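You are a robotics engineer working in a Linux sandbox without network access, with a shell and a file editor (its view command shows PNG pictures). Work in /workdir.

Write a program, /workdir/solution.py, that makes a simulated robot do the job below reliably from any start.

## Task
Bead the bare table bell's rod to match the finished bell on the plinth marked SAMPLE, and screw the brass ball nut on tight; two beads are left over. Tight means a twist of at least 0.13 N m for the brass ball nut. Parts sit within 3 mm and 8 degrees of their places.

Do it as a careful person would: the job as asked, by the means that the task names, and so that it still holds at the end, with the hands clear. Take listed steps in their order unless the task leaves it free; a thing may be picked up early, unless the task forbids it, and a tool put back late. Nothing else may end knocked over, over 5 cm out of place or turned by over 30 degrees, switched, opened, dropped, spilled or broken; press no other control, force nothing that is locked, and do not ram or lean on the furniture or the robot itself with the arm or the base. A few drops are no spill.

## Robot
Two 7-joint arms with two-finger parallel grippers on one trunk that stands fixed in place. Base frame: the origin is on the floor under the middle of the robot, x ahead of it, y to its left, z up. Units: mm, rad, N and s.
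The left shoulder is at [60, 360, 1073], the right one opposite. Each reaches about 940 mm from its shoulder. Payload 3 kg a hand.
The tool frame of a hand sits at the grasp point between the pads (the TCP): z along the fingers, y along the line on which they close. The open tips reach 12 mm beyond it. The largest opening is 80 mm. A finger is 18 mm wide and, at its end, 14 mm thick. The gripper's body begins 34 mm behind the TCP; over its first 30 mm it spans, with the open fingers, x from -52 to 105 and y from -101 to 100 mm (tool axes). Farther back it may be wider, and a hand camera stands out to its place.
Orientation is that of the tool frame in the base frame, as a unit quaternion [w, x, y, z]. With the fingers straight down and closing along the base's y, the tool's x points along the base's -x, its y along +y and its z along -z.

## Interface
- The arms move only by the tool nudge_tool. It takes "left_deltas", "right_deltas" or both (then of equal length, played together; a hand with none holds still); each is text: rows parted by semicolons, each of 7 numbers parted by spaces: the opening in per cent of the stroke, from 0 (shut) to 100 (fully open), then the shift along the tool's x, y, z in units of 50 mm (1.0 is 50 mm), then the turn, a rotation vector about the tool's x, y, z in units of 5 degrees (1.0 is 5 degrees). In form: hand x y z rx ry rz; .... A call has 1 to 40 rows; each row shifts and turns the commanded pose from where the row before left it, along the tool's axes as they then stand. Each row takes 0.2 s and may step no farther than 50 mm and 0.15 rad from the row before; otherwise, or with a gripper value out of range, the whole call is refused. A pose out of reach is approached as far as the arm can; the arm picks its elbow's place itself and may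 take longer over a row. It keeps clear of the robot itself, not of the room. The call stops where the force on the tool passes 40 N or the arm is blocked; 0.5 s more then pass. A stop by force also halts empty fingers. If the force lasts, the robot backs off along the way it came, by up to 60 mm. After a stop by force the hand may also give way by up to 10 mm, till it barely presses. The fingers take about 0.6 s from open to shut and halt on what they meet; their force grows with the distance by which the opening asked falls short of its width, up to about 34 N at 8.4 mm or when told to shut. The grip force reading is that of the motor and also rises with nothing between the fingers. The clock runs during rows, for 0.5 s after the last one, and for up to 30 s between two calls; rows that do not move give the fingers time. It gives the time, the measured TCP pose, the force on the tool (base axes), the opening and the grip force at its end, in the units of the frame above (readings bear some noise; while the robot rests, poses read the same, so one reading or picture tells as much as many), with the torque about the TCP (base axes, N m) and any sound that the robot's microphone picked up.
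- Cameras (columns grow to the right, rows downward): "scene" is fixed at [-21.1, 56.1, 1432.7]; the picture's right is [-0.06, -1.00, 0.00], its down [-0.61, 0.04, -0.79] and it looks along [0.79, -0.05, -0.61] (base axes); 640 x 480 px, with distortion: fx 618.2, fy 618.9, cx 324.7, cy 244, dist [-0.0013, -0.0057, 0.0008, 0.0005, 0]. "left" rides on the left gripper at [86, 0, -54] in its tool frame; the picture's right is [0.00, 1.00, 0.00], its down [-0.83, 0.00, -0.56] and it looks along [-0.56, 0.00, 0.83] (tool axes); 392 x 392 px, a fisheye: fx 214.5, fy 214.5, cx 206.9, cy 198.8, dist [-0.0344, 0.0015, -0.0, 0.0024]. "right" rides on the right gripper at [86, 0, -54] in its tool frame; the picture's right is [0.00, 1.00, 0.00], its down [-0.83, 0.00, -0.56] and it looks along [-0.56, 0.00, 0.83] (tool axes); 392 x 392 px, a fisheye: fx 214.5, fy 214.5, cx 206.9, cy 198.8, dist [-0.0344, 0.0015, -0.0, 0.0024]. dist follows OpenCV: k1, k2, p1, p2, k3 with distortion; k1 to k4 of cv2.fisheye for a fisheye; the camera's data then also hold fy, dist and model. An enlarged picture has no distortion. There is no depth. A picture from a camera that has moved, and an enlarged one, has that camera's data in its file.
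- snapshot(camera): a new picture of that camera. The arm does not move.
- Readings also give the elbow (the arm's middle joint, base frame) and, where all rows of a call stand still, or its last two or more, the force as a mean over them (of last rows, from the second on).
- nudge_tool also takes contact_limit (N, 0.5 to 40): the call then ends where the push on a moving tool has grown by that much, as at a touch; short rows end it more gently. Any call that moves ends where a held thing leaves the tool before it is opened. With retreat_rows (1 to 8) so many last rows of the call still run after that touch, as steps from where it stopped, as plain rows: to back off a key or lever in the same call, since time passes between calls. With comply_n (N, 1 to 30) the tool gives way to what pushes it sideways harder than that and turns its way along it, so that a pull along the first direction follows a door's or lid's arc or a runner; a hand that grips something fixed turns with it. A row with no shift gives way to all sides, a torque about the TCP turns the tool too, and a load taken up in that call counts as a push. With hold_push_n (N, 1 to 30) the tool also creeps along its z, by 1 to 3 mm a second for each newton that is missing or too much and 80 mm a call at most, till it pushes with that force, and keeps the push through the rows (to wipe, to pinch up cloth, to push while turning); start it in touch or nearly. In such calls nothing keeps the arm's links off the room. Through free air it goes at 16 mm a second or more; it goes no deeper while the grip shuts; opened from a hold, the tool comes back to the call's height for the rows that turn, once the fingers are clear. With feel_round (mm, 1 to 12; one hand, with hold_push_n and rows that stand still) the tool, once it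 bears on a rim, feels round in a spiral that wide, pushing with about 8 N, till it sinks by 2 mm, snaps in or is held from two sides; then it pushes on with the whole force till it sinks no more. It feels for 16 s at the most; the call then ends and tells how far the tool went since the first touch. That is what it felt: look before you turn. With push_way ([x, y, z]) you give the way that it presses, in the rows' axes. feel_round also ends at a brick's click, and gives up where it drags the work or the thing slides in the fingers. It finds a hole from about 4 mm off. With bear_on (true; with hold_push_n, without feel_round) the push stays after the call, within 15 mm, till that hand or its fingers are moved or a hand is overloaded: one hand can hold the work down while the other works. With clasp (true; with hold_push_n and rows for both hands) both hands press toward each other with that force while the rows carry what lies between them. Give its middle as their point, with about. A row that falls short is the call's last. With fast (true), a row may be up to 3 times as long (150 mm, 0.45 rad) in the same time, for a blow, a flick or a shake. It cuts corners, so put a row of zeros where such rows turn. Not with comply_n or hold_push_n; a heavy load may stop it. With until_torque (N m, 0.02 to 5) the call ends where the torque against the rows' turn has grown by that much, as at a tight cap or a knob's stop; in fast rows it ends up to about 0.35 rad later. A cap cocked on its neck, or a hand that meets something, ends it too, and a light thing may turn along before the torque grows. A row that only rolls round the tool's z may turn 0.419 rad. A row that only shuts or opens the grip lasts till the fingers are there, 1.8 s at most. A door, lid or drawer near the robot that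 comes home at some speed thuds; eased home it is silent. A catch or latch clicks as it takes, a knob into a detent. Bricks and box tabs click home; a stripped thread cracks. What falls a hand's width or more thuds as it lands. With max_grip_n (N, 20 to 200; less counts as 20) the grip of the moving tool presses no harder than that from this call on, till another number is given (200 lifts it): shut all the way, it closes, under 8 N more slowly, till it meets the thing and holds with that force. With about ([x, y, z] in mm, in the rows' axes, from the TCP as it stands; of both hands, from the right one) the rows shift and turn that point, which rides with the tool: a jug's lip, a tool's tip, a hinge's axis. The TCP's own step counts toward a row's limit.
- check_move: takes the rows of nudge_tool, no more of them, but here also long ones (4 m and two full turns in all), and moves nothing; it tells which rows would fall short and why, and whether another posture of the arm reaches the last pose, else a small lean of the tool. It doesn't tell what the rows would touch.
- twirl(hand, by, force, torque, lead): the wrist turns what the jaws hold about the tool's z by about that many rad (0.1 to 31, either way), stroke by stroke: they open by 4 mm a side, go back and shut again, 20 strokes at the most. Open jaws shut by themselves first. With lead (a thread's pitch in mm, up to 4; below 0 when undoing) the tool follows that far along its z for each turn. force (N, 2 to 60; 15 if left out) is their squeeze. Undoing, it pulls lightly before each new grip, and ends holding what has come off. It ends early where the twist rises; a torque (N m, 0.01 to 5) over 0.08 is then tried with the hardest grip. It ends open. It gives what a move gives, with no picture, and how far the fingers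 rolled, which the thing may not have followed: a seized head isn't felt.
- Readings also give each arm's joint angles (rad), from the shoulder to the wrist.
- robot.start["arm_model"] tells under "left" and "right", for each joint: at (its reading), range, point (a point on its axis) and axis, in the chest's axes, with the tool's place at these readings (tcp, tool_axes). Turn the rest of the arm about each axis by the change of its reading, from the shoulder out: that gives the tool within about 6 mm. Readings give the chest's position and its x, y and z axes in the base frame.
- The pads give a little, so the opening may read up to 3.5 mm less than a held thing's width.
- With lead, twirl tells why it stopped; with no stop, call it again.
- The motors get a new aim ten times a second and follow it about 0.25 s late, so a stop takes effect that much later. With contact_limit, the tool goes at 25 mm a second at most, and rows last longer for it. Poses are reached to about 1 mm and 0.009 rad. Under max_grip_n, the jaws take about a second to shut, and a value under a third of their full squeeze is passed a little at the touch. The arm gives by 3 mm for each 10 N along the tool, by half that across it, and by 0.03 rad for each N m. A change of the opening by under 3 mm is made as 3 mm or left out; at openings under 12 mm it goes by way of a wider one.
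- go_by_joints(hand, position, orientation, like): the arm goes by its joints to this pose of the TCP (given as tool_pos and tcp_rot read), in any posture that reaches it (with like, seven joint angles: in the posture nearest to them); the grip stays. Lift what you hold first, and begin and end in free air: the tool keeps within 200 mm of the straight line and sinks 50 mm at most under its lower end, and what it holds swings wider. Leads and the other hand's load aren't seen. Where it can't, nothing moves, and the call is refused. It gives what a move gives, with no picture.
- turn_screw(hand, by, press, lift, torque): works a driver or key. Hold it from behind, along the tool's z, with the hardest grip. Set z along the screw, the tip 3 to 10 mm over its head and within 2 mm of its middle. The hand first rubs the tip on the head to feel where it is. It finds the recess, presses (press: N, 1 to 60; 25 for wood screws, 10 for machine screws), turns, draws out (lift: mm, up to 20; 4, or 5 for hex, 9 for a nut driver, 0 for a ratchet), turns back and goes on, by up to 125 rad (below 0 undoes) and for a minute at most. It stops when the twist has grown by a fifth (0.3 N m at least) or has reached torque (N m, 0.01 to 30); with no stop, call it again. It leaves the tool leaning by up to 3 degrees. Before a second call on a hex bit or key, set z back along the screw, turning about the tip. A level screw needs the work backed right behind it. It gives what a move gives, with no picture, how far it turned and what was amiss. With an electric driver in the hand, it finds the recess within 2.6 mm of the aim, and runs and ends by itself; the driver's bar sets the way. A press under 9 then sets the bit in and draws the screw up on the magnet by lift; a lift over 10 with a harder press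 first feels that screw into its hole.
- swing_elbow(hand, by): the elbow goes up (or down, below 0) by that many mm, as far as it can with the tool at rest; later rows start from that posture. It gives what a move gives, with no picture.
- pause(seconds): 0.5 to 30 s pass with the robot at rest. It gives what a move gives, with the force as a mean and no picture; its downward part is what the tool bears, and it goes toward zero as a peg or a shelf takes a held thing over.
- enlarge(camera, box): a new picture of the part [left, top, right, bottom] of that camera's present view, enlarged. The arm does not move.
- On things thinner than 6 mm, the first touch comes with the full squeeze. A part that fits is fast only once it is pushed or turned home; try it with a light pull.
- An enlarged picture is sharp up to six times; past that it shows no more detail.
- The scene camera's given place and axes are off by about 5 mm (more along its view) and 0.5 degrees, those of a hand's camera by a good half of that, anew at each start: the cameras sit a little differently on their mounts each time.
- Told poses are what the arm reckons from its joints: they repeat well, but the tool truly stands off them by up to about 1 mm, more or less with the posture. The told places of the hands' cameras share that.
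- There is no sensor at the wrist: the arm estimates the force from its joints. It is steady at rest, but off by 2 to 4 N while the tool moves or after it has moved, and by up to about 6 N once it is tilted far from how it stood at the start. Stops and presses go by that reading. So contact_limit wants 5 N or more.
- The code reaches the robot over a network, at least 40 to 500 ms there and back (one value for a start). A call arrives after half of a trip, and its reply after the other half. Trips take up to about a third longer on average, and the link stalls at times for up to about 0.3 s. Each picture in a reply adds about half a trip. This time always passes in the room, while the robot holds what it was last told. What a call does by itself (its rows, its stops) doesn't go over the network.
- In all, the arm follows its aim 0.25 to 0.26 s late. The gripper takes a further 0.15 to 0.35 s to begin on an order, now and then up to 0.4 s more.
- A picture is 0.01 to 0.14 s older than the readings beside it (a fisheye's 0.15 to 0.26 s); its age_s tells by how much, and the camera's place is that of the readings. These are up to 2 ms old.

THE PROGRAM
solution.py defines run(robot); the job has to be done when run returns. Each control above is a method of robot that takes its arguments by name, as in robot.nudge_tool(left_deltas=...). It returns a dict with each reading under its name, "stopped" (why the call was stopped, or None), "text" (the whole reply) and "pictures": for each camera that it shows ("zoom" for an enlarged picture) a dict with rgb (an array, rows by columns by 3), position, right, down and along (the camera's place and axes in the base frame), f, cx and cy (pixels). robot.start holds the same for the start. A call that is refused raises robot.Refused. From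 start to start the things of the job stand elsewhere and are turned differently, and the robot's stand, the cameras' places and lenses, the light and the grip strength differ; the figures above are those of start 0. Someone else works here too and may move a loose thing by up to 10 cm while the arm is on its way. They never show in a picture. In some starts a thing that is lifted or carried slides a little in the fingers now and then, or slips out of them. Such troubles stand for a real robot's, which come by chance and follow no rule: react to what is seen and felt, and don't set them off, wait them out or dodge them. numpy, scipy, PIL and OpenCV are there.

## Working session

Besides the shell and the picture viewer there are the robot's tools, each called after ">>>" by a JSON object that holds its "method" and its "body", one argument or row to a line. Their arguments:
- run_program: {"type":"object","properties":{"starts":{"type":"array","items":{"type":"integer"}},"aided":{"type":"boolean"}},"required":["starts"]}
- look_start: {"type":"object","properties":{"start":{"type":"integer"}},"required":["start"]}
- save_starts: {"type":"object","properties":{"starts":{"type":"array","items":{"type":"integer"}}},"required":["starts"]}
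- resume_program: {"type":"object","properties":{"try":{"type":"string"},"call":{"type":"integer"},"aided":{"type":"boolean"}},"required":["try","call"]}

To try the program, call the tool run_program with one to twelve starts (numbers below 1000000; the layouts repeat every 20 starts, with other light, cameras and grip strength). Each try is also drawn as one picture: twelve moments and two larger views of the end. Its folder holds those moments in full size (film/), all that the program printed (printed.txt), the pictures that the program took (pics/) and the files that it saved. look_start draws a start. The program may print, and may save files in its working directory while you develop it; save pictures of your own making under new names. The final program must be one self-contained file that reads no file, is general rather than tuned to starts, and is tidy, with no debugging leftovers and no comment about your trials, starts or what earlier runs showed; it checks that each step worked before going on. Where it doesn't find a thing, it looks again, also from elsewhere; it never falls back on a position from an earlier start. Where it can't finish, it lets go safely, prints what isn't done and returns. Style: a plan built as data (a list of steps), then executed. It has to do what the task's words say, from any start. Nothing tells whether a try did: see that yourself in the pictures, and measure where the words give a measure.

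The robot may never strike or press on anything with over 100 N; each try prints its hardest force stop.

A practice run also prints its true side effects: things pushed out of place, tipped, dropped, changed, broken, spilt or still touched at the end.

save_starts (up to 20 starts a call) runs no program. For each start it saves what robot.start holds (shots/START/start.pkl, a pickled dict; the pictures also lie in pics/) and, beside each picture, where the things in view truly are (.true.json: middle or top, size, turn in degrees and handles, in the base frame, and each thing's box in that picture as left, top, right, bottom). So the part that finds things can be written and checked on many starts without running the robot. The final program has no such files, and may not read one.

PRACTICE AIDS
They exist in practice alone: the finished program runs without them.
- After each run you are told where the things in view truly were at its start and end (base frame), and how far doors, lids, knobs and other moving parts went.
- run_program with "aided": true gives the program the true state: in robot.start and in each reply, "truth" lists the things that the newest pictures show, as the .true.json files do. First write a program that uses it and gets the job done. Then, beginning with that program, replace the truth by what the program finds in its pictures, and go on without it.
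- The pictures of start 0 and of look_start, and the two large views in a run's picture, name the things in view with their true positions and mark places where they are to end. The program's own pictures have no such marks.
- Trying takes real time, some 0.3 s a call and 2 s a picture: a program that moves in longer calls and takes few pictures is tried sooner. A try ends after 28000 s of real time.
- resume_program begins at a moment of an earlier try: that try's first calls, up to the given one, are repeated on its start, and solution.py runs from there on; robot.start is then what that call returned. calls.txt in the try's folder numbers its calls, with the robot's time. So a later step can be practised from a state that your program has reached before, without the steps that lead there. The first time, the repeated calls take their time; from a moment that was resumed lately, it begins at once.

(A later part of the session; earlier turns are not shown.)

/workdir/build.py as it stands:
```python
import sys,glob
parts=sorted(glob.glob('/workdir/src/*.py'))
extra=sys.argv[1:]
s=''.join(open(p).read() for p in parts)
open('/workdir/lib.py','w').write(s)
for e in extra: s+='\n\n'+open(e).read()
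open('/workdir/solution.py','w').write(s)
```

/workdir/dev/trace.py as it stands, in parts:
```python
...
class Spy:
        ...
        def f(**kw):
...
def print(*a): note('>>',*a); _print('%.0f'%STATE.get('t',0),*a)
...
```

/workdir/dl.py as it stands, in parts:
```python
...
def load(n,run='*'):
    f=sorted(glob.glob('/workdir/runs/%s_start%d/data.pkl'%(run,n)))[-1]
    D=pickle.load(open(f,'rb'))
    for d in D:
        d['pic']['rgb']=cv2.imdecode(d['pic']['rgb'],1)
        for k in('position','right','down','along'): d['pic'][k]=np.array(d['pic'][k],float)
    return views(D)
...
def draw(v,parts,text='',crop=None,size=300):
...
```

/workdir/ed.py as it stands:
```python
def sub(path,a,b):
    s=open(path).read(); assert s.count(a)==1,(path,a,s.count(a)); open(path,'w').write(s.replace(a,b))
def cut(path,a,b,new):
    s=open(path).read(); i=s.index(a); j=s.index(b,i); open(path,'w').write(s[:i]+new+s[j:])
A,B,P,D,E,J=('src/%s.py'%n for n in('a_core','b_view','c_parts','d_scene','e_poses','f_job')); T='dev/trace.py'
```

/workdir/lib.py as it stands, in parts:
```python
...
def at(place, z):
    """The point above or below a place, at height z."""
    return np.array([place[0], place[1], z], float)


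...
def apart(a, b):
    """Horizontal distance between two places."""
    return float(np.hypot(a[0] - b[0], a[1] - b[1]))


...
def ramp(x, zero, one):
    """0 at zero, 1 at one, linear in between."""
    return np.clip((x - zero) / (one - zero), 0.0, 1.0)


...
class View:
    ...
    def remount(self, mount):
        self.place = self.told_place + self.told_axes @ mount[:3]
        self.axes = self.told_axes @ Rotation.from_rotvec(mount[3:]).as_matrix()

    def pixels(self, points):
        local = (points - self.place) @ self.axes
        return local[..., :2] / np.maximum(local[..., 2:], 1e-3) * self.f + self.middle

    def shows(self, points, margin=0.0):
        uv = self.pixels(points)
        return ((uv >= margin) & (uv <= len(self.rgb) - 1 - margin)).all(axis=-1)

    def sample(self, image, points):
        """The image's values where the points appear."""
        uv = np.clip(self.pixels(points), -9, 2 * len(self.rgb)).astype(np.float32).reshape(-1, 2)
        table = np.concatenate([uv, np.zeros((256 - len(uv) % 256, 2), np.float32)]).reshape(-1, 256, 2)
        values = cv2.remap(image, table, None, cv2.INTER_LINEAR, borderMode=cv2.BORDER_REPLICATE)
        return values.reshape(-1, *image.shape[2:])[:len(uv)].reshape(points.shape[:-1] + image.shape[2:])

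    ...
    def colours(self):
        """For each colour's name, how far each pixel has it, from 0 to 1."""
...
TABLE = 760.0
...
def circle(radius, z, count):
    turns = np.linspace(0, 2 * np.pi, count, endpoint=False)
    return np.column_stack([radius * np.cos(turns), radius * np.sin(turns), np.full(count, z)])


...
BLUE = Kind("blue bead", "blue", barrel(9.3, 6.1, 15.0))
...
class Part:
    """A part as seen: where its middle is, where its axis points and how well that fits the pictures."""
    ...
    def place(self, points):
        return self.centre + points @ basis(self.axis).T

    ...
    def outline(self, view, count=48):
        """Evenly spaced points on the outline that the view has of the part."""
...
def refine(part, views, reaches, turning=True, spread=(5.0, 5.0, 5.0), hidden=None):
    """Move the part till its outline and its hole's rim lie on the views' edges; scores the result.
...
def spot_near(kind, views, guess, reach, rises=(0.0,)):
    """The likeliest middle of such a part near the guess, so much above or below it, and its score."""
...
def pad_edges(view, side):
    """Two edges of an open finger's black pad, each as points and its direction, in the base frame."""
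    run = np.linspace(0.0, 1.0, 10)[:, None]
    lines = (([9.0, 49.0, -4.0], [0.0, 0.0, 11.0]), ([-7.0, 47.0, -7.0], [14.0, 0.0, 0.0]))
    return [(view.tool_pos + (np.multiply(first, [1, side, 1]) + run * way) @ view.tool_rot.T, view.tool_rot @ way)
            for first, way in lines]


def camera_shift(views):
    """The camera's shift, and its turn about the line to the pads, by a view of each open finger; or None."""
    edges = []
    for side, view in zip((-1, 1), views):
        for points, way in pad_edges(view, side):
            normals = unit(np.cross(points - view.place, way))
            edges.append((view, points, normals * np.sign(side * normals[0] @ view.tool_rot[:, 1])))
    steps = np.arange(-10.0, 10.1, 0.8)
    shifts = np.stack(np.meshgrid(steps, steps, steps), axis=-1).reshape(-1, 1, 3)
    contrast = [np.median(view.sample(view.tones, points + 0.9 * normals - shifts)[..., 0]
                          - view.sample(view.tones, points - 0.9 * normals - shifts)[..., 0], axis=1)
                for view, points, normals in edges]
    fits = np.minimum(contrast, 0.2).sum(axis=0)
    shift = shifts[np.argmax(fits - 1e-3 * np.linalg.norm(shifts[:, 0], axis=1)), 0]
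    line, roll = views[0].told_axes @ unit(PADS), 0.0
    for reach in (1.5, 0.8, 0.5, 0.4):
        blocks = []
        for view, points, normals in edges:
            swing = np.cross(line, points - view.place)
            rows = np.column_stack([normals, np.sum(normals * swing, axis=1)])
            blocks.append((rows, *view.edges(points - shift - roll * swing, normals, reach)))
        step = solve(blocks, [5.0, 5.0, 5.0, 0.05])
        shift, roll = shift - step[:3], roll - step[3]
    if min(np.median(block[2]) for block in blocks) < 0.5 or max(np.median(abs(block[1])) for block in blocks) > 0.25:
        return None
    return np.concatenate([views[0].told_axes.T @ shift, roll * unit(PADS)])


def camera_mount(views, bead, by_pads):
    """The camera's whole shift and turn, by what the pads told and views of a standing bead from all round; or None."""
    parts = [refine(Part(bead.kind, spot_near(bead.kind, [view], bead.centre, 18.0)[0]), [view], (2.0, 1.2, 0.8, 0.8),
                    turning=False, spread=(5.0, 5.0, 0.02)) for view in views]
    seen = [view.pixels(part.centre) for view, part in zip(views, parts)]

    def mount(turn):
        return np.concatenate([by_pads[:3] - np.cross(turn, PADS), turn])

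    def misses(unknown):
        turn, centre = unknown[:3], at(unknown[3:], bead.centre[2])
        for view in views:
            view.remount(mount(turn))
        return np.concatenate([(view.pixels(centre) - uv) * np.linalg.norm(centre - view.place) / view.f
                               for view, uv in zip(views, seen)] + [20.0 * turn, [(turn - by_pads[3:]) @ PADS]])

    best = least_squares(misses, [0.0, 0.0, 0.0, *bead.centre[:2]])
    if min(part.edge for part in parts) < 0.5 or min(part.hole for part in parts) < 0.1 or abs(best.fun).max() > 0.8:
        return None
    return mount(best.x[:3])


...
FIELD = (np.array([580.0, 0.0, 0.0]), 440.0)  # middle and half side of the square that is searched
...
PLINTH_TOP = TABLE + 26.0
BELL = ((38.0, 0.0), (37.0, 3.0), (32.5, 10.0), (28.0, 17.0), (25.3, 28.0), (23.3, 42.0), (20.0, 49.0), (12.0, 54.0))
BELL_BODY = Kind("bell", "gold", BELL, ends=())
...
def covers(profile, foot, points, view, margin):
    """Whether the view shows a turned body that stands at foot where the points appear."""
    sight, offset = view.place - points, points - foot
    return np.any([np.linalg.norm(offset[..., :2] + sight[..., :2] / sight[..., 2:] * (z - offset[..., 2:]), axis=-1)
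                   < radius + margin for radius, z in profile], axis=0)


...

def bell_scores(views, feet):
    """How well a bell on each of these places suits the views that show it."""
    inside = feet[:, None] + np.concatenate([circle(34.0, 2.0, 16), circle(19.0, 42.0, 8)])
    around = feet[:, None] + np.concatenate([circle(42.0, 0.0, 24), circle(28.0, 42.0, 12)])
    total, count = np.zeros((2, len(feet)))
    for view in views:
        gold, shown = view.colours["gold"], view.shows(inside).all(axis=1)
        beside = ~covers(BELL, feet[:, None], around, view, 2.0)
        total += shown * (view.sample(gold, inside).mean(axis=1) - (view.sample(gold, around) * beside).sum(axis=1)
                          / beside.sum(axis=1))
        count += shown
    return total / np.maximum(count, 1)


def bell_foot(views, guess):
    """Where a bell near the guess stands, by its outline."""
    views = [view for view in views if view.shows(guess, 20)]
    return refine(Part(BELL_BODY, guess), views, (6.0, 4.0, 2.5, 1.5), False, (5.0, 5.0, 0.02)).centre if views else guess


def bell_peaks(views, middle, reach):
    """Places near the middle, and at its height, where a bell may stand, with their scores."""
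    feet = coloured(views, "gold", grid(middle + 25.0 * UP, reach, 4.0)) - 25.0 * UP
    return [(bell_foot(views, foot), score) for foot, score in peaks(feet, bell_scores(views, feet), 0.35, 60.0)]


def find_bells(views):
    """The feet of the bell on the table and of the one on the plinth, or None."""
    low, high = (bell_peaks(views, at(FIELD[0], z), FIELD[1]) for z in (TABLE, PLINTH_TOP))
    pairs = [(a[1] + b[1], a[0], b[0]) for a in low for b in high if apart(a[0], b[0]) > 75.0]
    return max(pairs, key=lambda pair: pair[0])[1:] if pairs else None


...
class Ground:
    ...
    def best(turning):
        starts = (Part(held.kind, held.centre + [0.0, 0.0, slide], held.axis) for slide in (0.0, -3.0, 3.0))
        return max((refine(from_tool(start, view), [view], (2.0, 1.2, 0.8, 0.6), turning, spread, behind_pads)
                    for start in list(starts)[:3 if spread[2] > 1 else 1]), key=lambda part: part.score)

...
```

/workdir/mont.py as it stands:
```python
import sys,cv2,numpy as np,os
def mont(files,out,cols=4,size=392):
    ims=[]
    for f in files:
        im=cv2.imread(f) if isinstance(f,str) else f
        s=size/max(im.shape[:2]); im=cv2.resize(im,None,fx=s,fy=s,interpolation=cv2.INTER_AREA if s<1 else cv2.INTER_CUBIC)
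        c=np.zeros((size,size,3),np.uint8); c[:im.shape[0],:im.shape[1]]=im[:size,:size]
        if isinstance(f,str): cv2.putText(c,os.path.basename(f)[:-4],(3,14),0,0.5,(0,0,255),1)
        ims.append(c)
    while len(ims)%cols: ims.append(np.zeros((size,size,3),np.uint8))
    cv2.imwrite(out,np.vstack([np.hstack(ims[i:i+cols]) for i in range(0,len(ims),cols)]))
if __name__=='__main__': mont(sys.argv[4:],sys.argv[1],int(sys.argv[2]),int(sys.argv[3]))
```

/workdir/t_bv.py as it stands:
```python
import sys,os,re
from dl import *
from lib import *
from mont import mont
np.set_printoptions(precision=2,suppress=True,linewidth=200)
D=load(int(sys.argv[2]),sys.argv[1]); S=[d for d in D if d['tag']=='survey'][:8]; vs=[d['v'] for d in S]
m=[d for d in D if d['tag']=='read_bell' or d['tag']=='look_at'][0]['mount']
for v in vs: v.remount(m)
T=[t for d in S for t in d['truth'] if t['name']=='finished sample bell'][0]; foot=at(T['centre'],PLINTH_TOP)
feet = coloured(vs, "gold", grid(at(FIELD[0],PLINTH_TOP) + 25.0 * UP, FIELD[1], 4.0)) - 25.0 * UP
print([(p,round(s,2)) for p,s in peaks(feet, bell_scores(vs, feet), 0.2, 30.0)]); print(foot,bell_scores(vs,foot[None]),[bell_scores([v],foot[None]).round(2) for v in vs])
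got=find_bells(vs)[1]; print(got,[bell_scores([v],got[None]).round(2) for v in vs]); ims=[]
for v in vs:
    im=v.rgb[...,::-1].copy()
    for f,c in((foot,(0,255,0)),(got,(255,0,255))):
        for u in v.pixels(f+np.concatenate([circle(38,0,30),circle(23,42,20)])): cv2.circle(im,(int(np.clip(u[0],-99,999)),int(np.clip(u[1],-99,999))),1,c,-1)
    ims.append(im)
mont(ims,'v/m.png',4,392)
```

View /workdir/v/m.png

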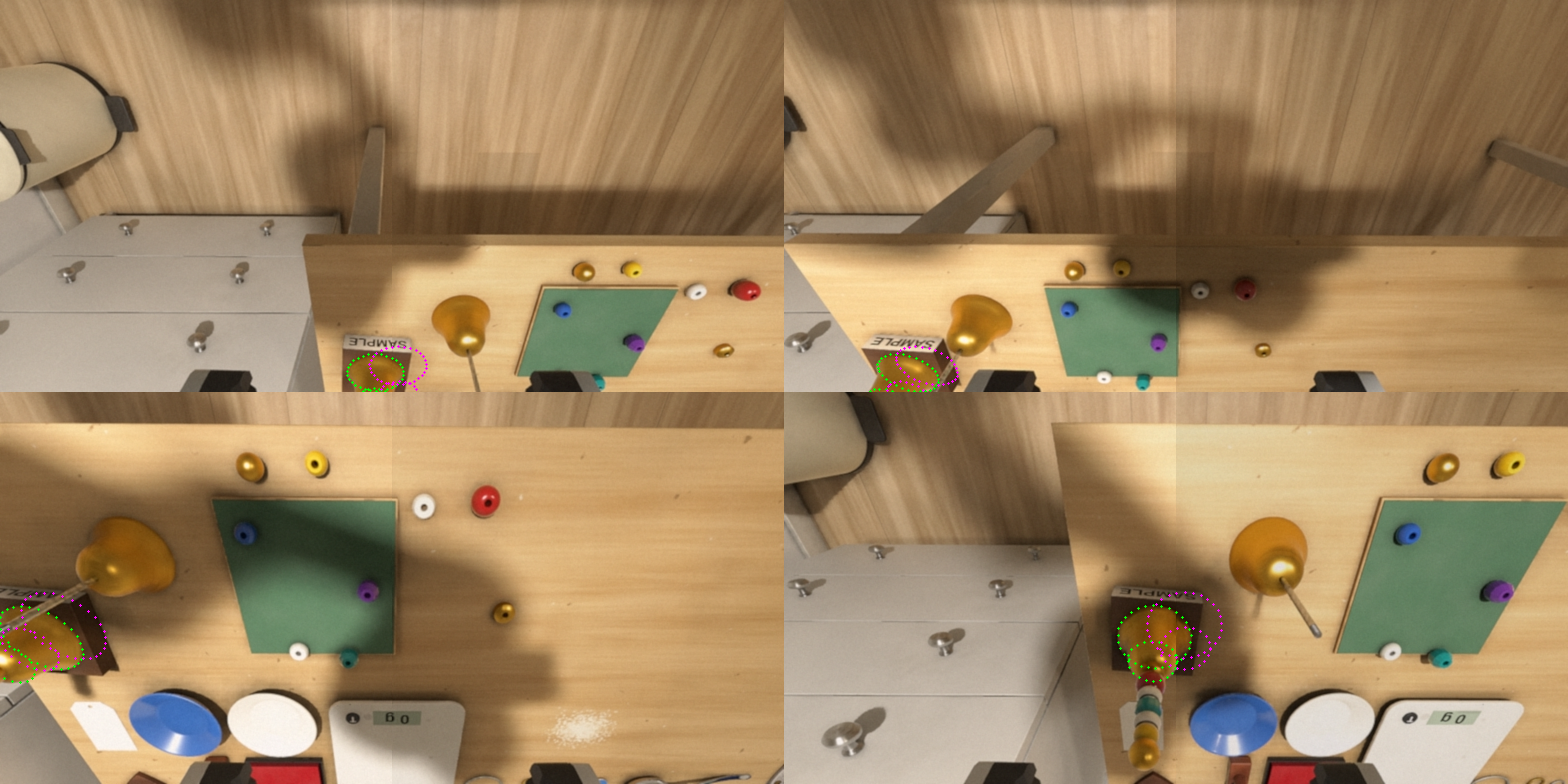

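```bash
cd /workdir; cp lib.py lib_old.py; python3 - <<'E'
from ed import *
cut(D,'def bell_scores','def bell_peaks','''def bell_scores(views, feet):
    """How well a bell on each of these places suits the views, taken together."""
    def gold(points, shown):
        total = sum(view.sample(view.colours["gold"], points) * seen for view, seen in zip(views, shown))
        return total.sum(axis=1) / np.maximum(np.sum(shown, axis=(0, 2)), 1)

    inside = feet[:, None] + np.concatenate([circle(34.0, 2.0, 16), circle(19.0, 42.0, 8)])
    around = feet[:, None] + np.concatenate([circle(42.0, 0.0, 24), circle(28.0, 42.0, 12)])
    shown = [view.shows(inside) for view in views]
    beside = [view.shows(around) & ~covers(BELL, feet[:, None], around, view, 2.0) for view in views]
    return (gold(inside, shown) - gold(around, beside)) * ramp(np.any(shown, axis=0).mean(axis=1), 0.4, 0.9)


def bell_foot(views, guess):
    """Where a bell near the guess stands, by its outline."""
    bell = Part(BELL_BODY, guess)
    views = [view for view in views if view.shows(bell.place(BELL_BODY.skin)).mean() > 0.25]
    return refine(bell, views, (6.0, 4.0, 2.5, 1.5), False, (5.0, 5.0, 0.02)).centre if views else guess


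''')
E
python3 build.py dev/trace.py
cat > t_b2.py <<'E'
import sys,os,re
os.environ['OMP_NUM_THREADS']='1'
from dl import *
import lib, lib_old
from lib import *
from multiprocessing import Pool
np.set_printoptions(precision=2,suppress=True,linewidth=200)
def one(f):
    run=f.split('/')[1][:3]; st=int(f.split('start')[1])
    try: D=load(st,run)
    except Exception as e: return ''
    T={}
    for d in D[:22]:
        for t in d['truth'] or []: T[t['name']]=np.array(t['centre'][:2])
    S=[d for d in D if d['tag']=='survey'][:8]
    ms=[d for d in D if d['tag']in('read_bell','look_at') and d['hand']=='right']
    if len(S)<8 or not ms or 'finished sample bell' not in T: return ''
    vs=[d['v'] for d in S]
    for v in vs: v.remount(ms[0]['mount'])
    out='%s %d L%d '%(run,st,st%20)
    for L in (lib_old,lib):
        r=L.find_bells(vs)
        out+=' | '+('None' if r is None else '%.1f %.1f s %.2f %.2f'%(apart(r[0],T['bare table bell']),apart(r[1],T['finished sample bell']),L.bell_scores(vs,r[0][None])[0],L.bell_scores(vs,r[1][None])[0]))
    low,high=(lib.bell_peaks(vs,at(FIELD[0],z),FIELD[1]) for z in (TABLE,PLINTH_TOP))
    pairs=sorted([a[1]+b[1] for a in low for b in high if apart(a[0],b[0])>75],reverse=True)
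    return out+' pairs %s'%np.array(pairs[:3])
fs=[f for a in sys.argv[1:] for f in sorted(glob.glob('runs/%s_start*'%a))]
with Pool(2) as p:
    for o in p.imap(one,fs):
        if o: print(o)
E
python3 t_b2.py 024 028 031 032 034 035 036
```

```text
024 0 L0  | 2.0 0.9 s 0.98 0.88 | 0.8 1.0 s 0.94 0.90 pairs [1.86 0.92]
024 4 L4  | 2.2 2.2 s 0.95 0.82 | 2.0 2.5 s 0.94 0.85 pairs [1.83 0.98]
024 6 L6  | 0.9 1.6 s 0.98 0.84 | 1.8 1.6 s 0.96 0.79 pairs [1.76 0.93]
024 7 L7  | 0.2 0.5 s 0.92 0.74 | 0.2 0.5 s 0.92 0.73 pairs [1.74 0.92]
024 8 L8  | 1.5 2.5 s 0.94 0.83 | 1.5 2.5 s 0.95 0.69 pairs [1.71 0.97]
024 9 L9  | 0.9 1.4 s 0.97 0.90 | 0.9 0.4 s 0.96 0.84 pairs [1.82]
028 21 L1  | 0.1 1.3 s 0.85 0.83 | 0.1 1.3 s 0.90 0.83 pairs [1.76 1.05]
028 22 L2  | 2.1 1.4 s 0.00 0.84 | 1.7 1.4 s 0.95 0.83 pairs [1.85 1.15]
028 23 L3  | 1.2 1.2 s 0.95 0.92 | 1.2 1.1 s 0.95 0.83 pairs [1.76]
028 25 L5  | 2.2 1.7 s 0.99 0.89 | 2.3 1.8 s 0.96 0.91 pairs [1.89]
028 31 L11  | 0.2 0.2 s 0.91 0.92 | 0.2 0.0 s 0.91 0.85 pairs [1.82]
028 32 L12  | 1.3 0.4 s 0.97 0.85 | 0.7 0.5 s 0.93 0.86 pairs [1.8  1.23 0.95]
028 33 L13  | 0.5 0.9 s 0.94 0.82 | 0.5 0.9 s 0.94 0.85 pairs [1.79]
028 34 L14  | 1.3 0.9 s 0.98 0.79 | 1.3 0.9 s 0.98 0.75 pairs [1.73 0.89]
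031 41 L1  | 1.1 1.1 s 0.97 0.85 | 1.1 1.1 s 0.97 0.85 pairs [1.85 1.03]
031 42 L2  | 0.9 0.2 s 0.94 0.86 | 0.4 0.2 s 0.94 0.81 pairs [1.75 1.17]
031 43 L3  | 1.3 1.3 s 0.95 0.88 | 1.3 1.2 s 0.95 0.82 pairs [1.8]
031 51 L11  | 0.9 0.8 s 0.87 0.93 | 0.9 0.7 s 0.87 0.87 pairs [1.78]
031 52 L12  | 1.9 1.7 s 0.98 0.81 | 1.4 1.7 s 0.94 0.85 pairs [1.82 1.24 0.96]
031 53 L13  | 1.6 1.1 s 0.96 0.85 | 1.6 1.1 s 0.96 0.85 pairs [1.81]
032 60 L0  | 0.4 0.5 s 0.96 0.87 | 0.2 0.7 s 0.95 0.89 pairs [1.89]
032 64 L4  | 2.2 1.7 s 0.93 0.81 | 1.7 1.7 s 0.82 0.84 pairs [1.71]
032 67 L7  | 0.9 1.3 s 0.93 0.69 | 0.9 1.3 s 0.93 0.70 pairs [1.69 0.89]
032 69 L9  | 1.1 6.0 s 0.96 0.94 | 1.1 0.9 s 0.96 0.83 pairs [1.82]
034 70 L10  | 1.2 0.4 s 0.95 0.84 | 1.2 0.4 s 0.95 0.84 pairs [1.81]
034 75 L15  | 2.9 2.5 s 0.98 0.85 | 2.0 2.5 s 0.97 0.86 pairs [1.83 1.12]
034 76 L16  | 0.2 52.4 s 0.97 0.44 | 0.2 0.2 s 0.97 0.84 pairs [1.83]
034 77 L17  | 0.3 0.8 s 0.99 0.84 | 0.9 0.8 s 0.97 0.89 pairs [1.87 1.27]
035 30 L10  | 2.1 1.8 s 0.97 0.82 | 2.1 1.8 s 0.97 0.82 pairs [1.79 0.86]
035 35 L15  | 1.1 0.8 s 0.97 0.87 | 0.2 0.8 s 0.97 0.87 pairs [1.89 1.22]
035 37 L17  | 1.5 1.3 s 0.99 0.86 | 1.1 1.3 s 0.98 0.88 pairs [1.88]
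035 38 L18  | 0.5 0.6 s 0.92 0.85 | 0.5 0.6 s 0.92 0.86 pairs [1.77]
035 39 L19  | 0.6 0.9 s 0.98 0.85 | 0.6 0.9 s 0.98 0.85 pairs [1.85 1.07]
036 36 L16  | 0.6 33.7 s 0.96 0.54 | 0.6 1.0 s 0.96 0.82 pairs [1.82]
036 54 L14  | 0.9 0.6 s 0.97 0.81 | 0.6 0.6 s 0.97 0.76 pairs [1.75 0.87]
036 55 L15  | 0.9 0.3 s 0.96 0.88 | 0.8 0.3 s 0.96 0.88 pairs [1.91 1.19]
036 56 L16  | 3.4 3.9 s 0.72 0.00 | 3.4 9.7 s 0.72 0.55 pairs [1.38]
036 57 L17  | 0.7 0.1 s 0.99 0.90 | 0.6 0.1 s 0.96 0.88 pairs [1.86]
036 58 L18  | 1.1 0.5 s 0.91 0.81 | 1.1 0.5 s 0.91 0.82 pairs [1.72 0.83]
```

```bash
cd /workdir; python3 t_bv.py 036 56; cat runs/036_start56/log.txt | cut -c1-200 | head -40
```

```text
[(array([ 668., -188.,  786.]), 0.57), (array([584., -80., 786.]), 0.3), (array([ 648., -164.,  786.]), 0.27)]
[ 676. -190.  786.] [0.43] [array([0.]), array([0.]), array([0.01]), array([0.]), array([0.57]), array([0.]), array([0.5]), array([0.])]
[ 666.67 -187.49  786.  ] [array([0.]), array([0.]), array([0.08]), array([0.]), array([0.4]), array([0.]), array([0.56]), array([0.])]
   0.0 #0 == place the left camera
   0.0 #2 camera_shift <place_camera [ 3.27 -2.71  0.76  0.   -0.   -0.  ] 
   5.5 #2 == place the right camera
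   5.5 #4 camera_shift <place_camera [-1.56  6.17 -3.85  0.   -0.   -0.  ] 
  11.0 #4 == look over the table
  36.6 #12 find_bells <read_overview [[606.23 -80.31 760.  ], [ 684.93 -192.79  786.  ]] 
  36.6 #12 sight_parts <read_overview [blue[578.  40. 776.]0.87, purple[632. 148. 776.]0.86, gold[522. 108. 766.]0.86, red[550. 252. 771.]0.83, gold[525.  52. 771.]0.82, teal[710. 125. 776.]0.78, whit
  64.0 #14 joints right [-0.157, 0.284, 0.829, 1.888, -0.234, 1.07, -0.677] -> [-0.463, -0.604, 0.002, 2.625, 0.002, 1.122, -0.466] [380.7, -519.5, 1080.1]
  73.7 #15 camera_mount <aim_camera [-2.23  9.45 -5.34  2.1   0.32 -0.23] 
  73.7 #15 find_bells <read_overview [[594.72 -78.2  759.99], [ 674.61 -186.33  786.  ]] 
  73.7 #15 sight_parts <read_overview [red[540. 255. 766.]0.79, blue[568.  42. 771.]0.78, gold[515.  52. 766.]0.76, purple[622. 150. 771.]0.76, teal[700. 128. 771.]0.75, gold[510. 110. 766.]0.74, whit
  73.7 #15 == read the sample
 101.3 #18 read_beads <read_bell [[brass collar, red bead, white disc, teal bead, white disc, yellow bead], 0.69] 
 101.3 #18 >> The sample has, from the bottom: brass collar, red bead, white disc, teal bead, white disc, yellow bead
 115.3 #20 refine <on_rod brass collar c[593.99 -78.85 823.2 ] a[0. 0. 1.] lean0 e0.17 h-0.22 
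 120.8 #21 bell_peaks <watch_bell [[[598.52 -78.03 760.  ], 0.97], [[ 662.62 -180.72  760.  ], 0.35]] 
 133.7 #23 refine <on_rod brass collar c[593.88 -78.54 822.84] a[-0.  0.  1.] lean0 e0.16 h-0.24 
 133.7 #23 >> bare None
```

View /workdir/v/m.png

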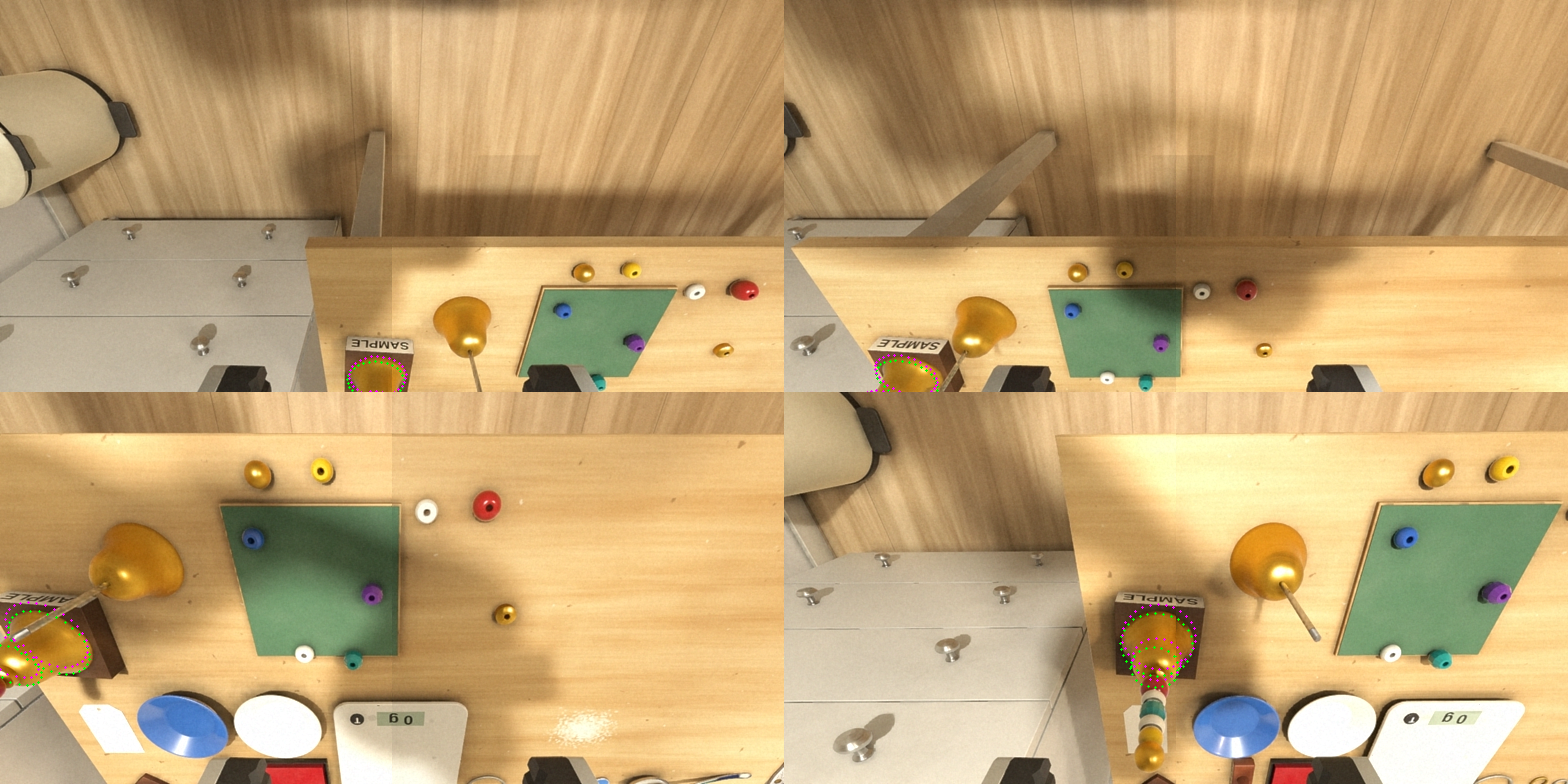

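```bash
cd /workdir; cat t_cm.py; grep -h "camera_mount" runs/03[1-6]_start*/log.txt | cut -c1-120; cat runs/036_start56/calls.txt | sed -n 18,50p | cut -c1-150
```

```text
import sys,os,inspect
os.environ['OMP_NUM_THREADS']='1'
from dl import *
from lib import *
np.set_printoptions(precision=2,suppress=True,linewidth=200)
INFO=[]; exec(inspect.getsource(camera_mount).replace('    if min(part.edge','    INFO[:]=[min(p.edge for p in parts),min(p.hole for p in parts),abs(best.fun).max()]\n    if min(part.edge'))
for a in sys.argv[1:]:
  for f in sorted(glob.glob('runs/%s_start*'%a)):
    st=int(f.split('start')[1]); D=load(st,a)
    for h in('right','left'):
        R=[d for d in D if d['hand']==h]; pv=[d['v'] for d in R if d['tag']=='place_camera'][-2:]; A=[d for d in R if d['tag']=='aim_camera']
        if not A: continue
        for v in pv: v.remount(np.zeros(6))
        bp=camera_shift(pv)
        for j in range(0,len(A),3):
            av=A[j:j+3]; T=min((t for t in av[1]['truth'] if t['name'] in KN),key=lambda t:apart(t['centre'],av[0]['v'].tool_pos),default=None)
            if T is None: continue
            k=KN[T['name']]; bead=Part(k,at(T['centre'],(BOARD_TOP if T['centre'][2]-k.foot>764 else TABLE)+k.foot))
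            for d in av: d['v'].remount(bp)
            m=camera_mount([d['v'] for d in av],bead,bp); print(st,h[0],k.name[:4],np.array(INFO),'BAD' if m is None else '',end=' | ')
    print()
  40.7 #15 camera_mount <aim_camera [ 2.31  1.4  -2.37  0.11  0.12  0.06] 
  45.5 #15 camera_mount <aim_camera [ 0.67  0.88 -5.15  0.23 -0.08 -0.03] 
 683.7 #129 camera_mount <aim_camera [-1.7   3.77  0.94 -0.16 -0.07 -0.  ] 
  56.6 #15 camera_mount <aim_camera [-0.34 -0.67  4.14  0.34  0.02 -0.07] 
 195.8 #42 camera_mount <aim_camera [-1.09 -0.63 -1.42  0.13  0.02  0.01] 
  60.2 #15 camera_mount <aim_camera [ 2.55  3.28 -0.5   0.14 -0.02 -0.02] 
 360.1 #69 camera_mount <aim_camera [ 1.82  3.07 -3.58  0.16 -0.11 -0.07] 
  53.5 #15 camera_mount <aim_camera [-1.81  1.61  2.13  0.08  0.09 -0.07] 
 215.9 #48 camera_mount <aim_camera [-0.25 -2.67  5.67 -0.04 -0.14 -0.17] 
  76.0 #15 camera_mount <aim_camera [-2.14  0.55  2.56  0.19 -0.04 -0.12] 
 327.6 #60 camera_mount <aim_camera [ 1.43 -0.71  0.32  0.25  0.01 -0.03] 
  44.7 #15 camera_mount <aim_camera [ 0.86 -1.98 -0.72  0.13 -0.01  0.04] 
  62.9 #15 camera_mount <aim_camera [ 0.03  0.57 -5.32  0.2  -0.17 -0.1 ] 
  46.0 #15 camera_mount <aim_camera [ 0.36 -0.42 -0.11  0.08 -0.05 -0.01] 
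  76.7 #18 camera_mount <aim_camera [-0.2   0.86 -4.89 -0.03  0.1   0.1 ] 
  55.5 #15 camera_mount <aim_camera [ 0.79 -3.64  0.42  0.07  0.19  0.14] 
 979.4 #15 camera_mount <aim_camera [ 2.29  1.42 -2.45  0.14  0.13  0.05] 
  51.1 #15 camera_mount <aim_camera [ 3.8  -2.56  0.52 -0.   -0.   -0.01] 
  83.8 #18 camera_mount <aim_camera [-0.53  2.54 -0.81 -0.13 -0.15 -0.1 ] 
  44.4 #15 camera_mount <aim_camera [ 1.4  -1.79 -3.25  0.29  0.08  0.06] 
 612.8 #133 camera_mount <aim_camera [-1.44 -1.81 -2.03  0.19  0.    0.  ] 
  43.3 #15 camera_mount <aim_camera [ 1.98 -2.11  3.58  0.12  0.08  0.1 ] 
  73.5 #18 camera_mount <aim_camera [-1.92 -0.92  2.04  0.31 -0.   -0.09] 
  60.9 #15 camera_mount <aim_camera [ 0.6  -1.12  4.72  0.16 -0.06 -0.07] 
  95.3 #18 camera_mount <aim_camera [-1.5  -0.35  0.43  0.23 -0.26 -0.1 ] 
  52.3 #15 camera_mount <aim_camera [-1.27  2.09  2.69  0.24 -0.22 -0.17] 
 218.2 #48 camera_mount <aim_camera [-0.3   1.79  0.4  -0.12  0.12  0.12] 
  50.1 #15 camera_mount <aim_camera [ 2.72  1.8  -3.82 -0.03  0.22  0.12] 
  61.5 #15 camera_mount <aim_camera [-0.27  0.96  1.61  0.33 -0.15 -0.08] 
 227.4 #42 camera_mount <aim_camera [ 0.97  2.97 -0.64  0.18 -0.15 -0.09] 
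  51.4 #15 camera_mount <aim_camera None 
  76.6 #18 camera_mount <aim_camera None 
  93.3 #21 camera_mount <aim_camera [ 0.01  0.62  3.72  0.02 -0.2  -0.17] 
 183.9 #39 camera_mount <aim_camera [-0.65  0.73  1.31  0.09 -0.15 -0.1 ] 
  59.5 #15 camera_mount <aim_camera [-0.47  1.79  1.3   0.05 -0.17 -0.15] 
  57.6 #15 camera_mount <aim_camera [-0.03  0.17 -1.33 -0.23  0.14 -0.05] 
  44.1 #15 camera_mount <aim_camera [ 0.07  1.68  3.9  -0.07 -0.03 -0.14] 
  42.8 #15 camera_mount <aim_camera [ 1.27 -1.65  1.8   0.25  0.11  0.06] 
  73.7 #15 camera_mount <aim_camera [-2.23  9.45 -5.34  2.1   0.32 -0.23] 
  52.6 #15 camera_mount <aim_camera [ 0.97  0.75 -2.93  0.3  -0.3  -0.01] 
  68.3 #15 camera_mount <aim_camera [-3.1   1.72  2.52  0.18 -0.47  0.04] 
18 24.2 s enlarge
19 24.9 s check_move
20 27.7 s nudge_tool
21 29.4 s pause
22 29.9 s enlarge
23 30.6 s enlarge
24 31.3 s check_move
25 34.9 s nudge_tool
26 36.6 s pause
27 37.0 s enlarge
28 37.7 s enlarge
29 45.8 s check_move
30 48.7 s nudge_tool
31 50.4 s pause
32 50.9 s enlarge
33 51.5 s check_move
34 56.5 s nudge_tool
35 58.4 s pause
36 59.0 s enlarge
37 60.7 s nudge_tool
38 64.0 s go_by_joints
39 64.5 s check_move
40 71.9 s nudge_tool
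41 73.7 s pause
42 74.1 s enlarge
43 81.8 s check_move
44 88.5 s nudge_tool
45 90.2 s pause
46 90.7 s enlarge
47 91.4 s check_move
48 94.0 s nudge_tool
49 95.8 s pause
50 96.2 s enlarge
```

```bash
cd /workdir; python3 t_cm.py 036; cat > t_x.py <<'E'
from dl import *
from lib import *
from mont import mont
np.set_printoptions(precision=2,suppress=True,linewidth=200)
D=load(56,'036'); A=[d for d in D if d['tag']=='aim_camera']; ims=[]
for d in A:
    v=d['v']; T=[t for t in d['truth'] if t['name']=='small blue bead'][0]; print(T['centre'],v.tool_pos,d['mount'])
    p=Part(BLUE,np.array(T['centre'],float)); q=refine(Part(BLUE,spot_near(BLUE,[v],p.centre,18)[0]),[v],(2,1.2,.8,.8),False,(5,5,.02)); print(q.centre,q.edge,q.hole)
    ims.append(draw(v,[p],size=400))
print([(t['name'],t['centre']) for t in D[8]['truth']])
mont(ims,'v/m.png',3,400)
E
python3 t_x.py
```

```text
36 r blue [0.88 0.14 0.08]  | 
54 r blue [0.92 0.16 0.06]  | 
55 r blue [0.89 0.14 0.16]  | 
56 r blue [0.92 0.15 0.73]  | 
57 r blue [0.88 0.15 0.1 ]  | 
58 r blue [0.84 0.17 0.16]  | 
[571.0, 41.0, 775.0] [576.87  38.41 975.94] [-1.56  6.17 -3.85  0.   -0.   -0.  ]
[577.72  36.65 775.  ] 0.919786678768955 0.15517960120863317
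[571.0, 41.0, 775.0] [577.15  40.87 973.76] [-1.56  6.17 -3.85  0.   -0.   -0.  ]
[572.89  48.67 775.  ] 0.9412820014690514 0.1496389351842885
[571.0, 41.0, 775.0] [577.84  39.2  976.15] [-1.56  6.17 -3.85  0.   -0.   -0.  ]
[562.91  40.06 775.  ] 0.9043422458236284 0.1675466867513868
[('bare table bell', [598.0, -79.0, 835.0]), ('brass collar', [655.0, 292.0, 765.0]), ('large red bead', [543.0, 253.0, 771.0]), ('white disc bead', [549.0, 200.0, 765.0]), ('teal faceted bead', [705.0, 125.0, 778.0]), ('white disc bead', [699.0, 70.0, 773.0]), ('small yellow bead', [516.0, 109.0, 767.0]), ('brass ball nut', [519.0, 54.0, 770.0]), ('purple faceted bead', [625.0, 149.0, 778.0]), ('green bead board', [625.0, 95.0, 764.0]), ('small blue bead', [571.0, 41.0, 775.0]), ('kitchen scale tare button', [794.0, 125.0, 779.0]), ('trinket dish', [805.0, 25.0, 772.0]), ('kitchen scale', [880.0, 180.0, 769.0]), ('finished sample bell', [676.0, -190.0, 868.0])]
```

View /workdir/v/m.png

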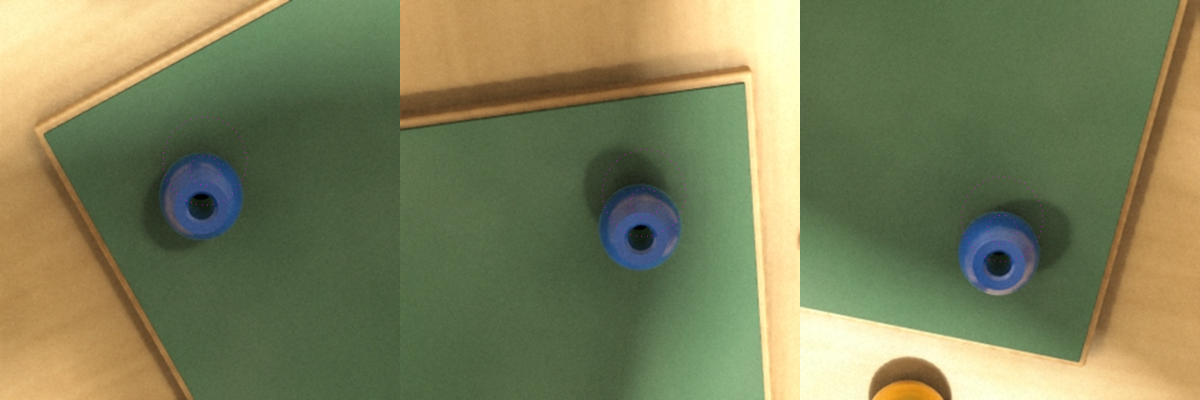

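```bash
cd /workdir; cat t_cs.py; cat > t_x.py <<'E'
from dl import *
from lib import *
from mont import mont
import sys
np.set_printoptions(precision=2,suppress=True,linewidth=200)
ims=[]
for run,st in (('036',56),('036',36)):
  D=load(st,run); A=[d for d in D if d['tag']=='place_camera']
  for k in (0,2):
    pv=[d['v'] for d in A[k:k+2]]
    for v in pv: v.remount(np.zeros(6))
    m=camera_shift(pv); print(m)
    for side,v in zip((-1,1),pv):
        v.remount(m); im=v.rgb[...,::-1].copy(); im=(255*(im/255.)**0.6).astype(np.uint8)
        for pts,_ in pad_edges(v,side):
            for u in v.pixels(pts): cv2.circle(im,(int(u[0]),int(u[1])),2,(255,0,255),-1)
        ims.append(im)
mont(ims,'v/m.png',4,392)
E
python3 t_x.py
```

```text
import sys,glob,re,os
os.environ['OMP_NUM_THREADS']='1'
from dl import *
from lib import *
import inspect,lib
np.set_printoptions(precision=2,suppress=True,linewidth=200)
src=inspect.getsource(camera_shift).replace('    if min(np.median','    INFO[:]=[shift,[np.median(b[2]) for b in blocks],[np.median(b[1]) for b in blocks],edges]\n    if min(np.median')
INFO=[]; exec(src)
def loadp(f):
    D=pickle.load(open(f,'rb')); D=[d for d in D if d['tag']=='place_camera']
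    for d in D:
        d['pic']['rgb']=cv2.imdecode(d['pic']['rgb'],1); d['mount']=np.zeros(6)
    return views(D)
if __name__=='__main__':
  seen=set()
  for f in sorted(glob.glob('runs/0[23]*_start*/data.pkl'))[::-1]:
    st=f.split('start')[1].split('/')[0]
    if st in seen: continue
    D=loadp(f)
    if D: seen.add(st)
    for i in range(0,len(D),2):
        r=camera_shift([D[i]['v'],D[i+1]['v']])
        print(st,D[i]['hand'][0],'ok ' if r is not None else 'BAD',r[:3], "roll %.2f"%np.degrees(r[3:]@unit(PADS)),np.array(INFO[1]),np.array(INFO[2]))
[ 3.27 -2.71  0.76  0.   -0.   -0.  ]
[-1.56  6.17 -3.85  0.   -0.   -0.  ]
[-1.59 -0.07  0.22  0.   -0.   -0.01]
[ 0.22  0.53 -1.5  -0.    0.    0.  ]
```

View /workdir/v/m.png

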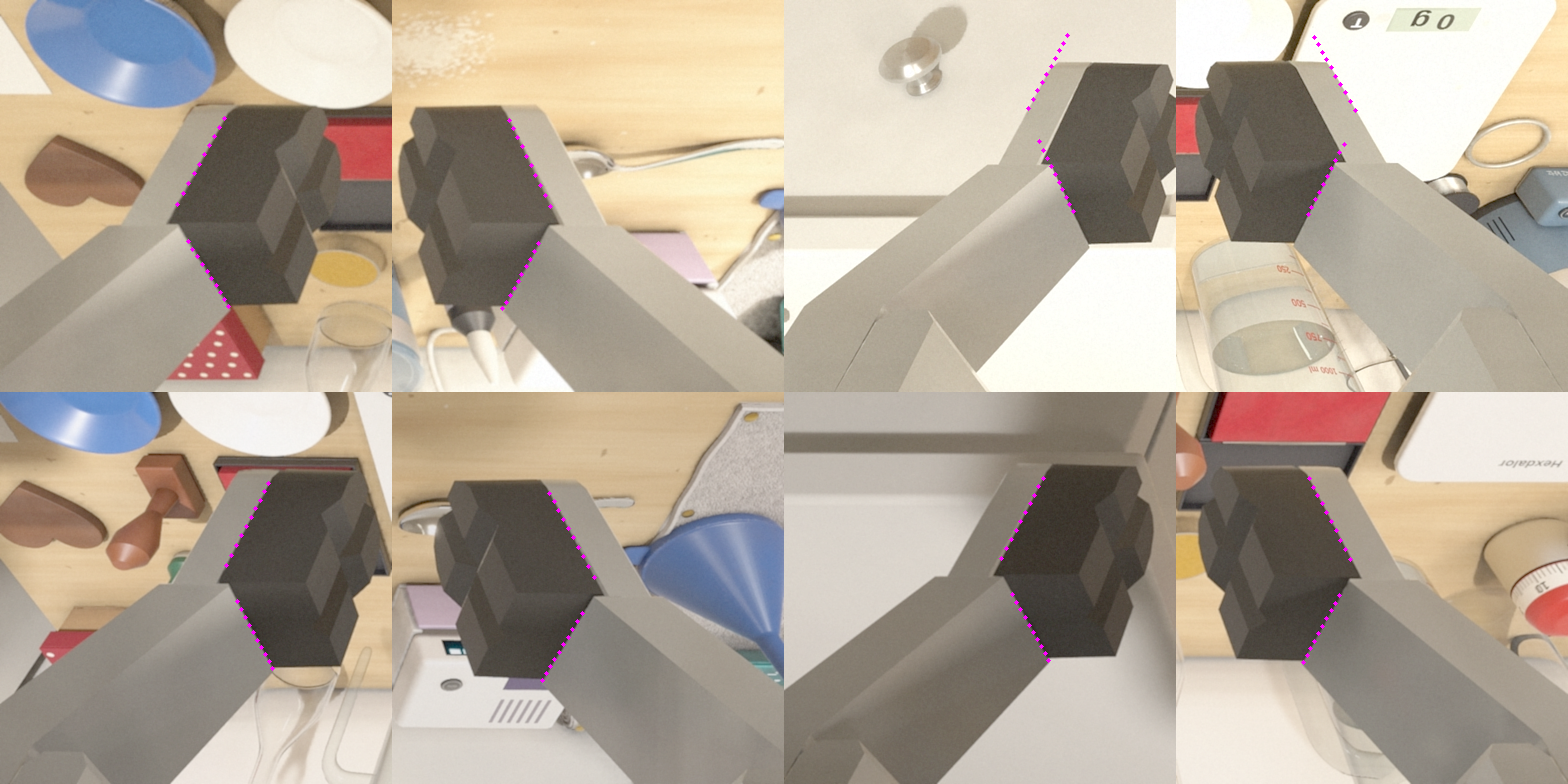

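```bash
cd /workdir; python3 t_cs.py > /tmp/cs_old.txt; python3 - <<'E'
from ed import *
cut(D,'    contrast = [np.median(view.sample(view.tones, points + 0.9','    line, roll =','''    fits = 0.0
    for view, points, normals in edges:
        pad, finger = (view.sample(view.tones, points + out * normals - shifts)[..., 0] for out in (-0.9, 0.9))
        fits = fits + (np.minimum(finger - pad, 0.35) - 0.3 * pad).mean(axis=1)
    shift = shifts[np.argmax(fits), 0]
''')
sub(D,"abs(best.fun).max() > 0.8","abs(best.fun).max() > 0.45")
E
python3 build.py dev/trace.py; python3 t_cs.py > /tmp/cs_new.txt; wc -l /tmp/cs_new.txt; grep -c BAD /tmp/cs_new.txt; python3 - <<'E'
import re,numpy as np
for a,b in zip(open('/tmp/cs_old.txt'),open('/tmp/cs_new.txt')):
    x,y=(np.array(re.search(r'\[(.*?)\]',l)[1].split(),float) for l in(a,b))
    if abs(x-y).max()>0.08: print(a,b)
E
awk '{print}' /tmp/cs_new.txt | sort -R | head -12; python3 t_cm.py 031 032 034 035 036
```

```text
78 /tmp/cs_new.txt
0
56 r ok  [-1.56  6.17 -3.85] roll -0.11 [1. 1. 1. 1.] [ 0.02  0.    0.01 -0.02]
 56 r ok  [-1.76  0.25 -7.89] roll 0.33 [1. 1. 1. 1.] [-0.   -0.   -0.    0.01]

55 r ok  [ 1.41 -2.04  1.98] roll 0.10 [1. 1. 1. 1.] [-0.   -0.    0.    0.01]
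25 l ok  [ 0.5  -1.14 -1.4 ] roll 0.04 [1. 1. 1. 1.] [ 0.    0.02 -0.   -0.01]
69 l ok  [ 2.5   3.87 -0.6 ] roll -0.02 [1. 1. 1. 1.] [ 0.    0.01  0.   -0.01]
9 l ok  [-1.4   1.3  -2.89] roll 0.02 [1. 1. 1. 1.] [ 0.    0.01 -0.   -0.01]
0 l ok  [ 1.59  1.34 -0.89] roll -0.27 [1. 1. 1. 1.] [-0.    0.01 -0.   -0.02]
8 r ok  [-1.05  0.98 -0.62] roll -0.13 [1. 1. 1. 1.] [ 0.  0. -0. -0.]
76 l ok  [-1.84 -1.4   2.26] roll -0.18 [1. 1. 1. 1.] [ 0.    0.02 -0.01  0.01]
33 l ok  [-1.46  0.1   0.47] roll -0.26 [1. 1. 1. 1.] [ 0.    0.   -0.01 -0.01]
31 r ok  [-2.34 -1.3  -0.84] roll 0.30 [1. 1. 1. 1.] [ 0.   -0.   -0.    0.01]
9 r ok  [-1.36  1.26  0.31] roll 0.09 [1. 1. 1. 1.] [-0.01  0.02 -0.    0.01]
34 l ok  [ 0.78  0.66 -0.08] roll -0.41 [1. 1. 1. 1.] [ 0.    0.01 -0.   -0.01]
56 l ok  [ 3.27 -2.71  0.76] roll -0.06 [1. 1. 1. 1.] [ 0.    0.    0.01 -0.01]
41 r blue [0.91 0.17 0.16]  | 
42 r blue [0.9  0.16 0.17]  | 42 l blue [0.79 0.14 0.15]  | 
43 r blue [0.9  0.14 0.13]  | 43 l blue [0.77 0.16 0.09]  | 
51 r blue [0.89 0.17 0.06]  | 51 l blue [0.87 0.14 0.12]  | 
52 r blue [0.88 0.13 0.15]  | 52 l blue [0.81 0.17 0.13]  | 
53 r blue [0.89 0.18 0.14]  | 53 l blue [0.86 0.17 0.18]  | 
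60 r blue [0.9  0.18 0.14]  | 
64 r blue [0.85 0.14 0.13]  | 
67 r blue [0.88 0.17 0.09]  | 67 l blue [0.9  0.19 0.12]  | 
69 r blue [0.83 0.16 0.11]  | 
70 r blue [0.88 0.14 0.12]  | 70 l blue [0.89 0.19 0.08]  | 
75 r blue [0.83 0.16 0.1 ]  | 75 l blue [0.83 0.15 0.13]  | 
76 r blue [0.89 0.14 0.08]  | 76 l blue [0.88 0.19 0.24]  | 
77 r blue [0.92 0.15 0.07]  | 77 l blue [0.78 0.16 0.15]  | 
30 r blue [0.9  0.18 0.11]  | 30 l blue [0.84 0.13 0.26]  | 
35 r blue [0.88 0.14 0.12]  | 

37 r blue [0.88 0.14 0.29]  | 37 l blue [0.87 0.17 0.16]  | 
38 r blue [0.81 0.15 0.09]  | 38 r whit [ 0.   -0.2   0.04] BAD | 38 r purp [0.73 0.19 0.16]  | 38 l blue [0.77 0.16 0.17]  | 
39 r blue [0.89 0.14 0.11]  | 
36 r blue [0.88 0.14 0.08]  | 
54 r blue [0.92 0.16 0.06]  | 
55 r blue [0.89 0.14 0.16]  | 
56 r blue [0.92 0.14 0.12]  | 
57 r blue [0.88 0.15 0.1 ]  | 
58 r blue [0.84 0.17 0.16]  | 
```

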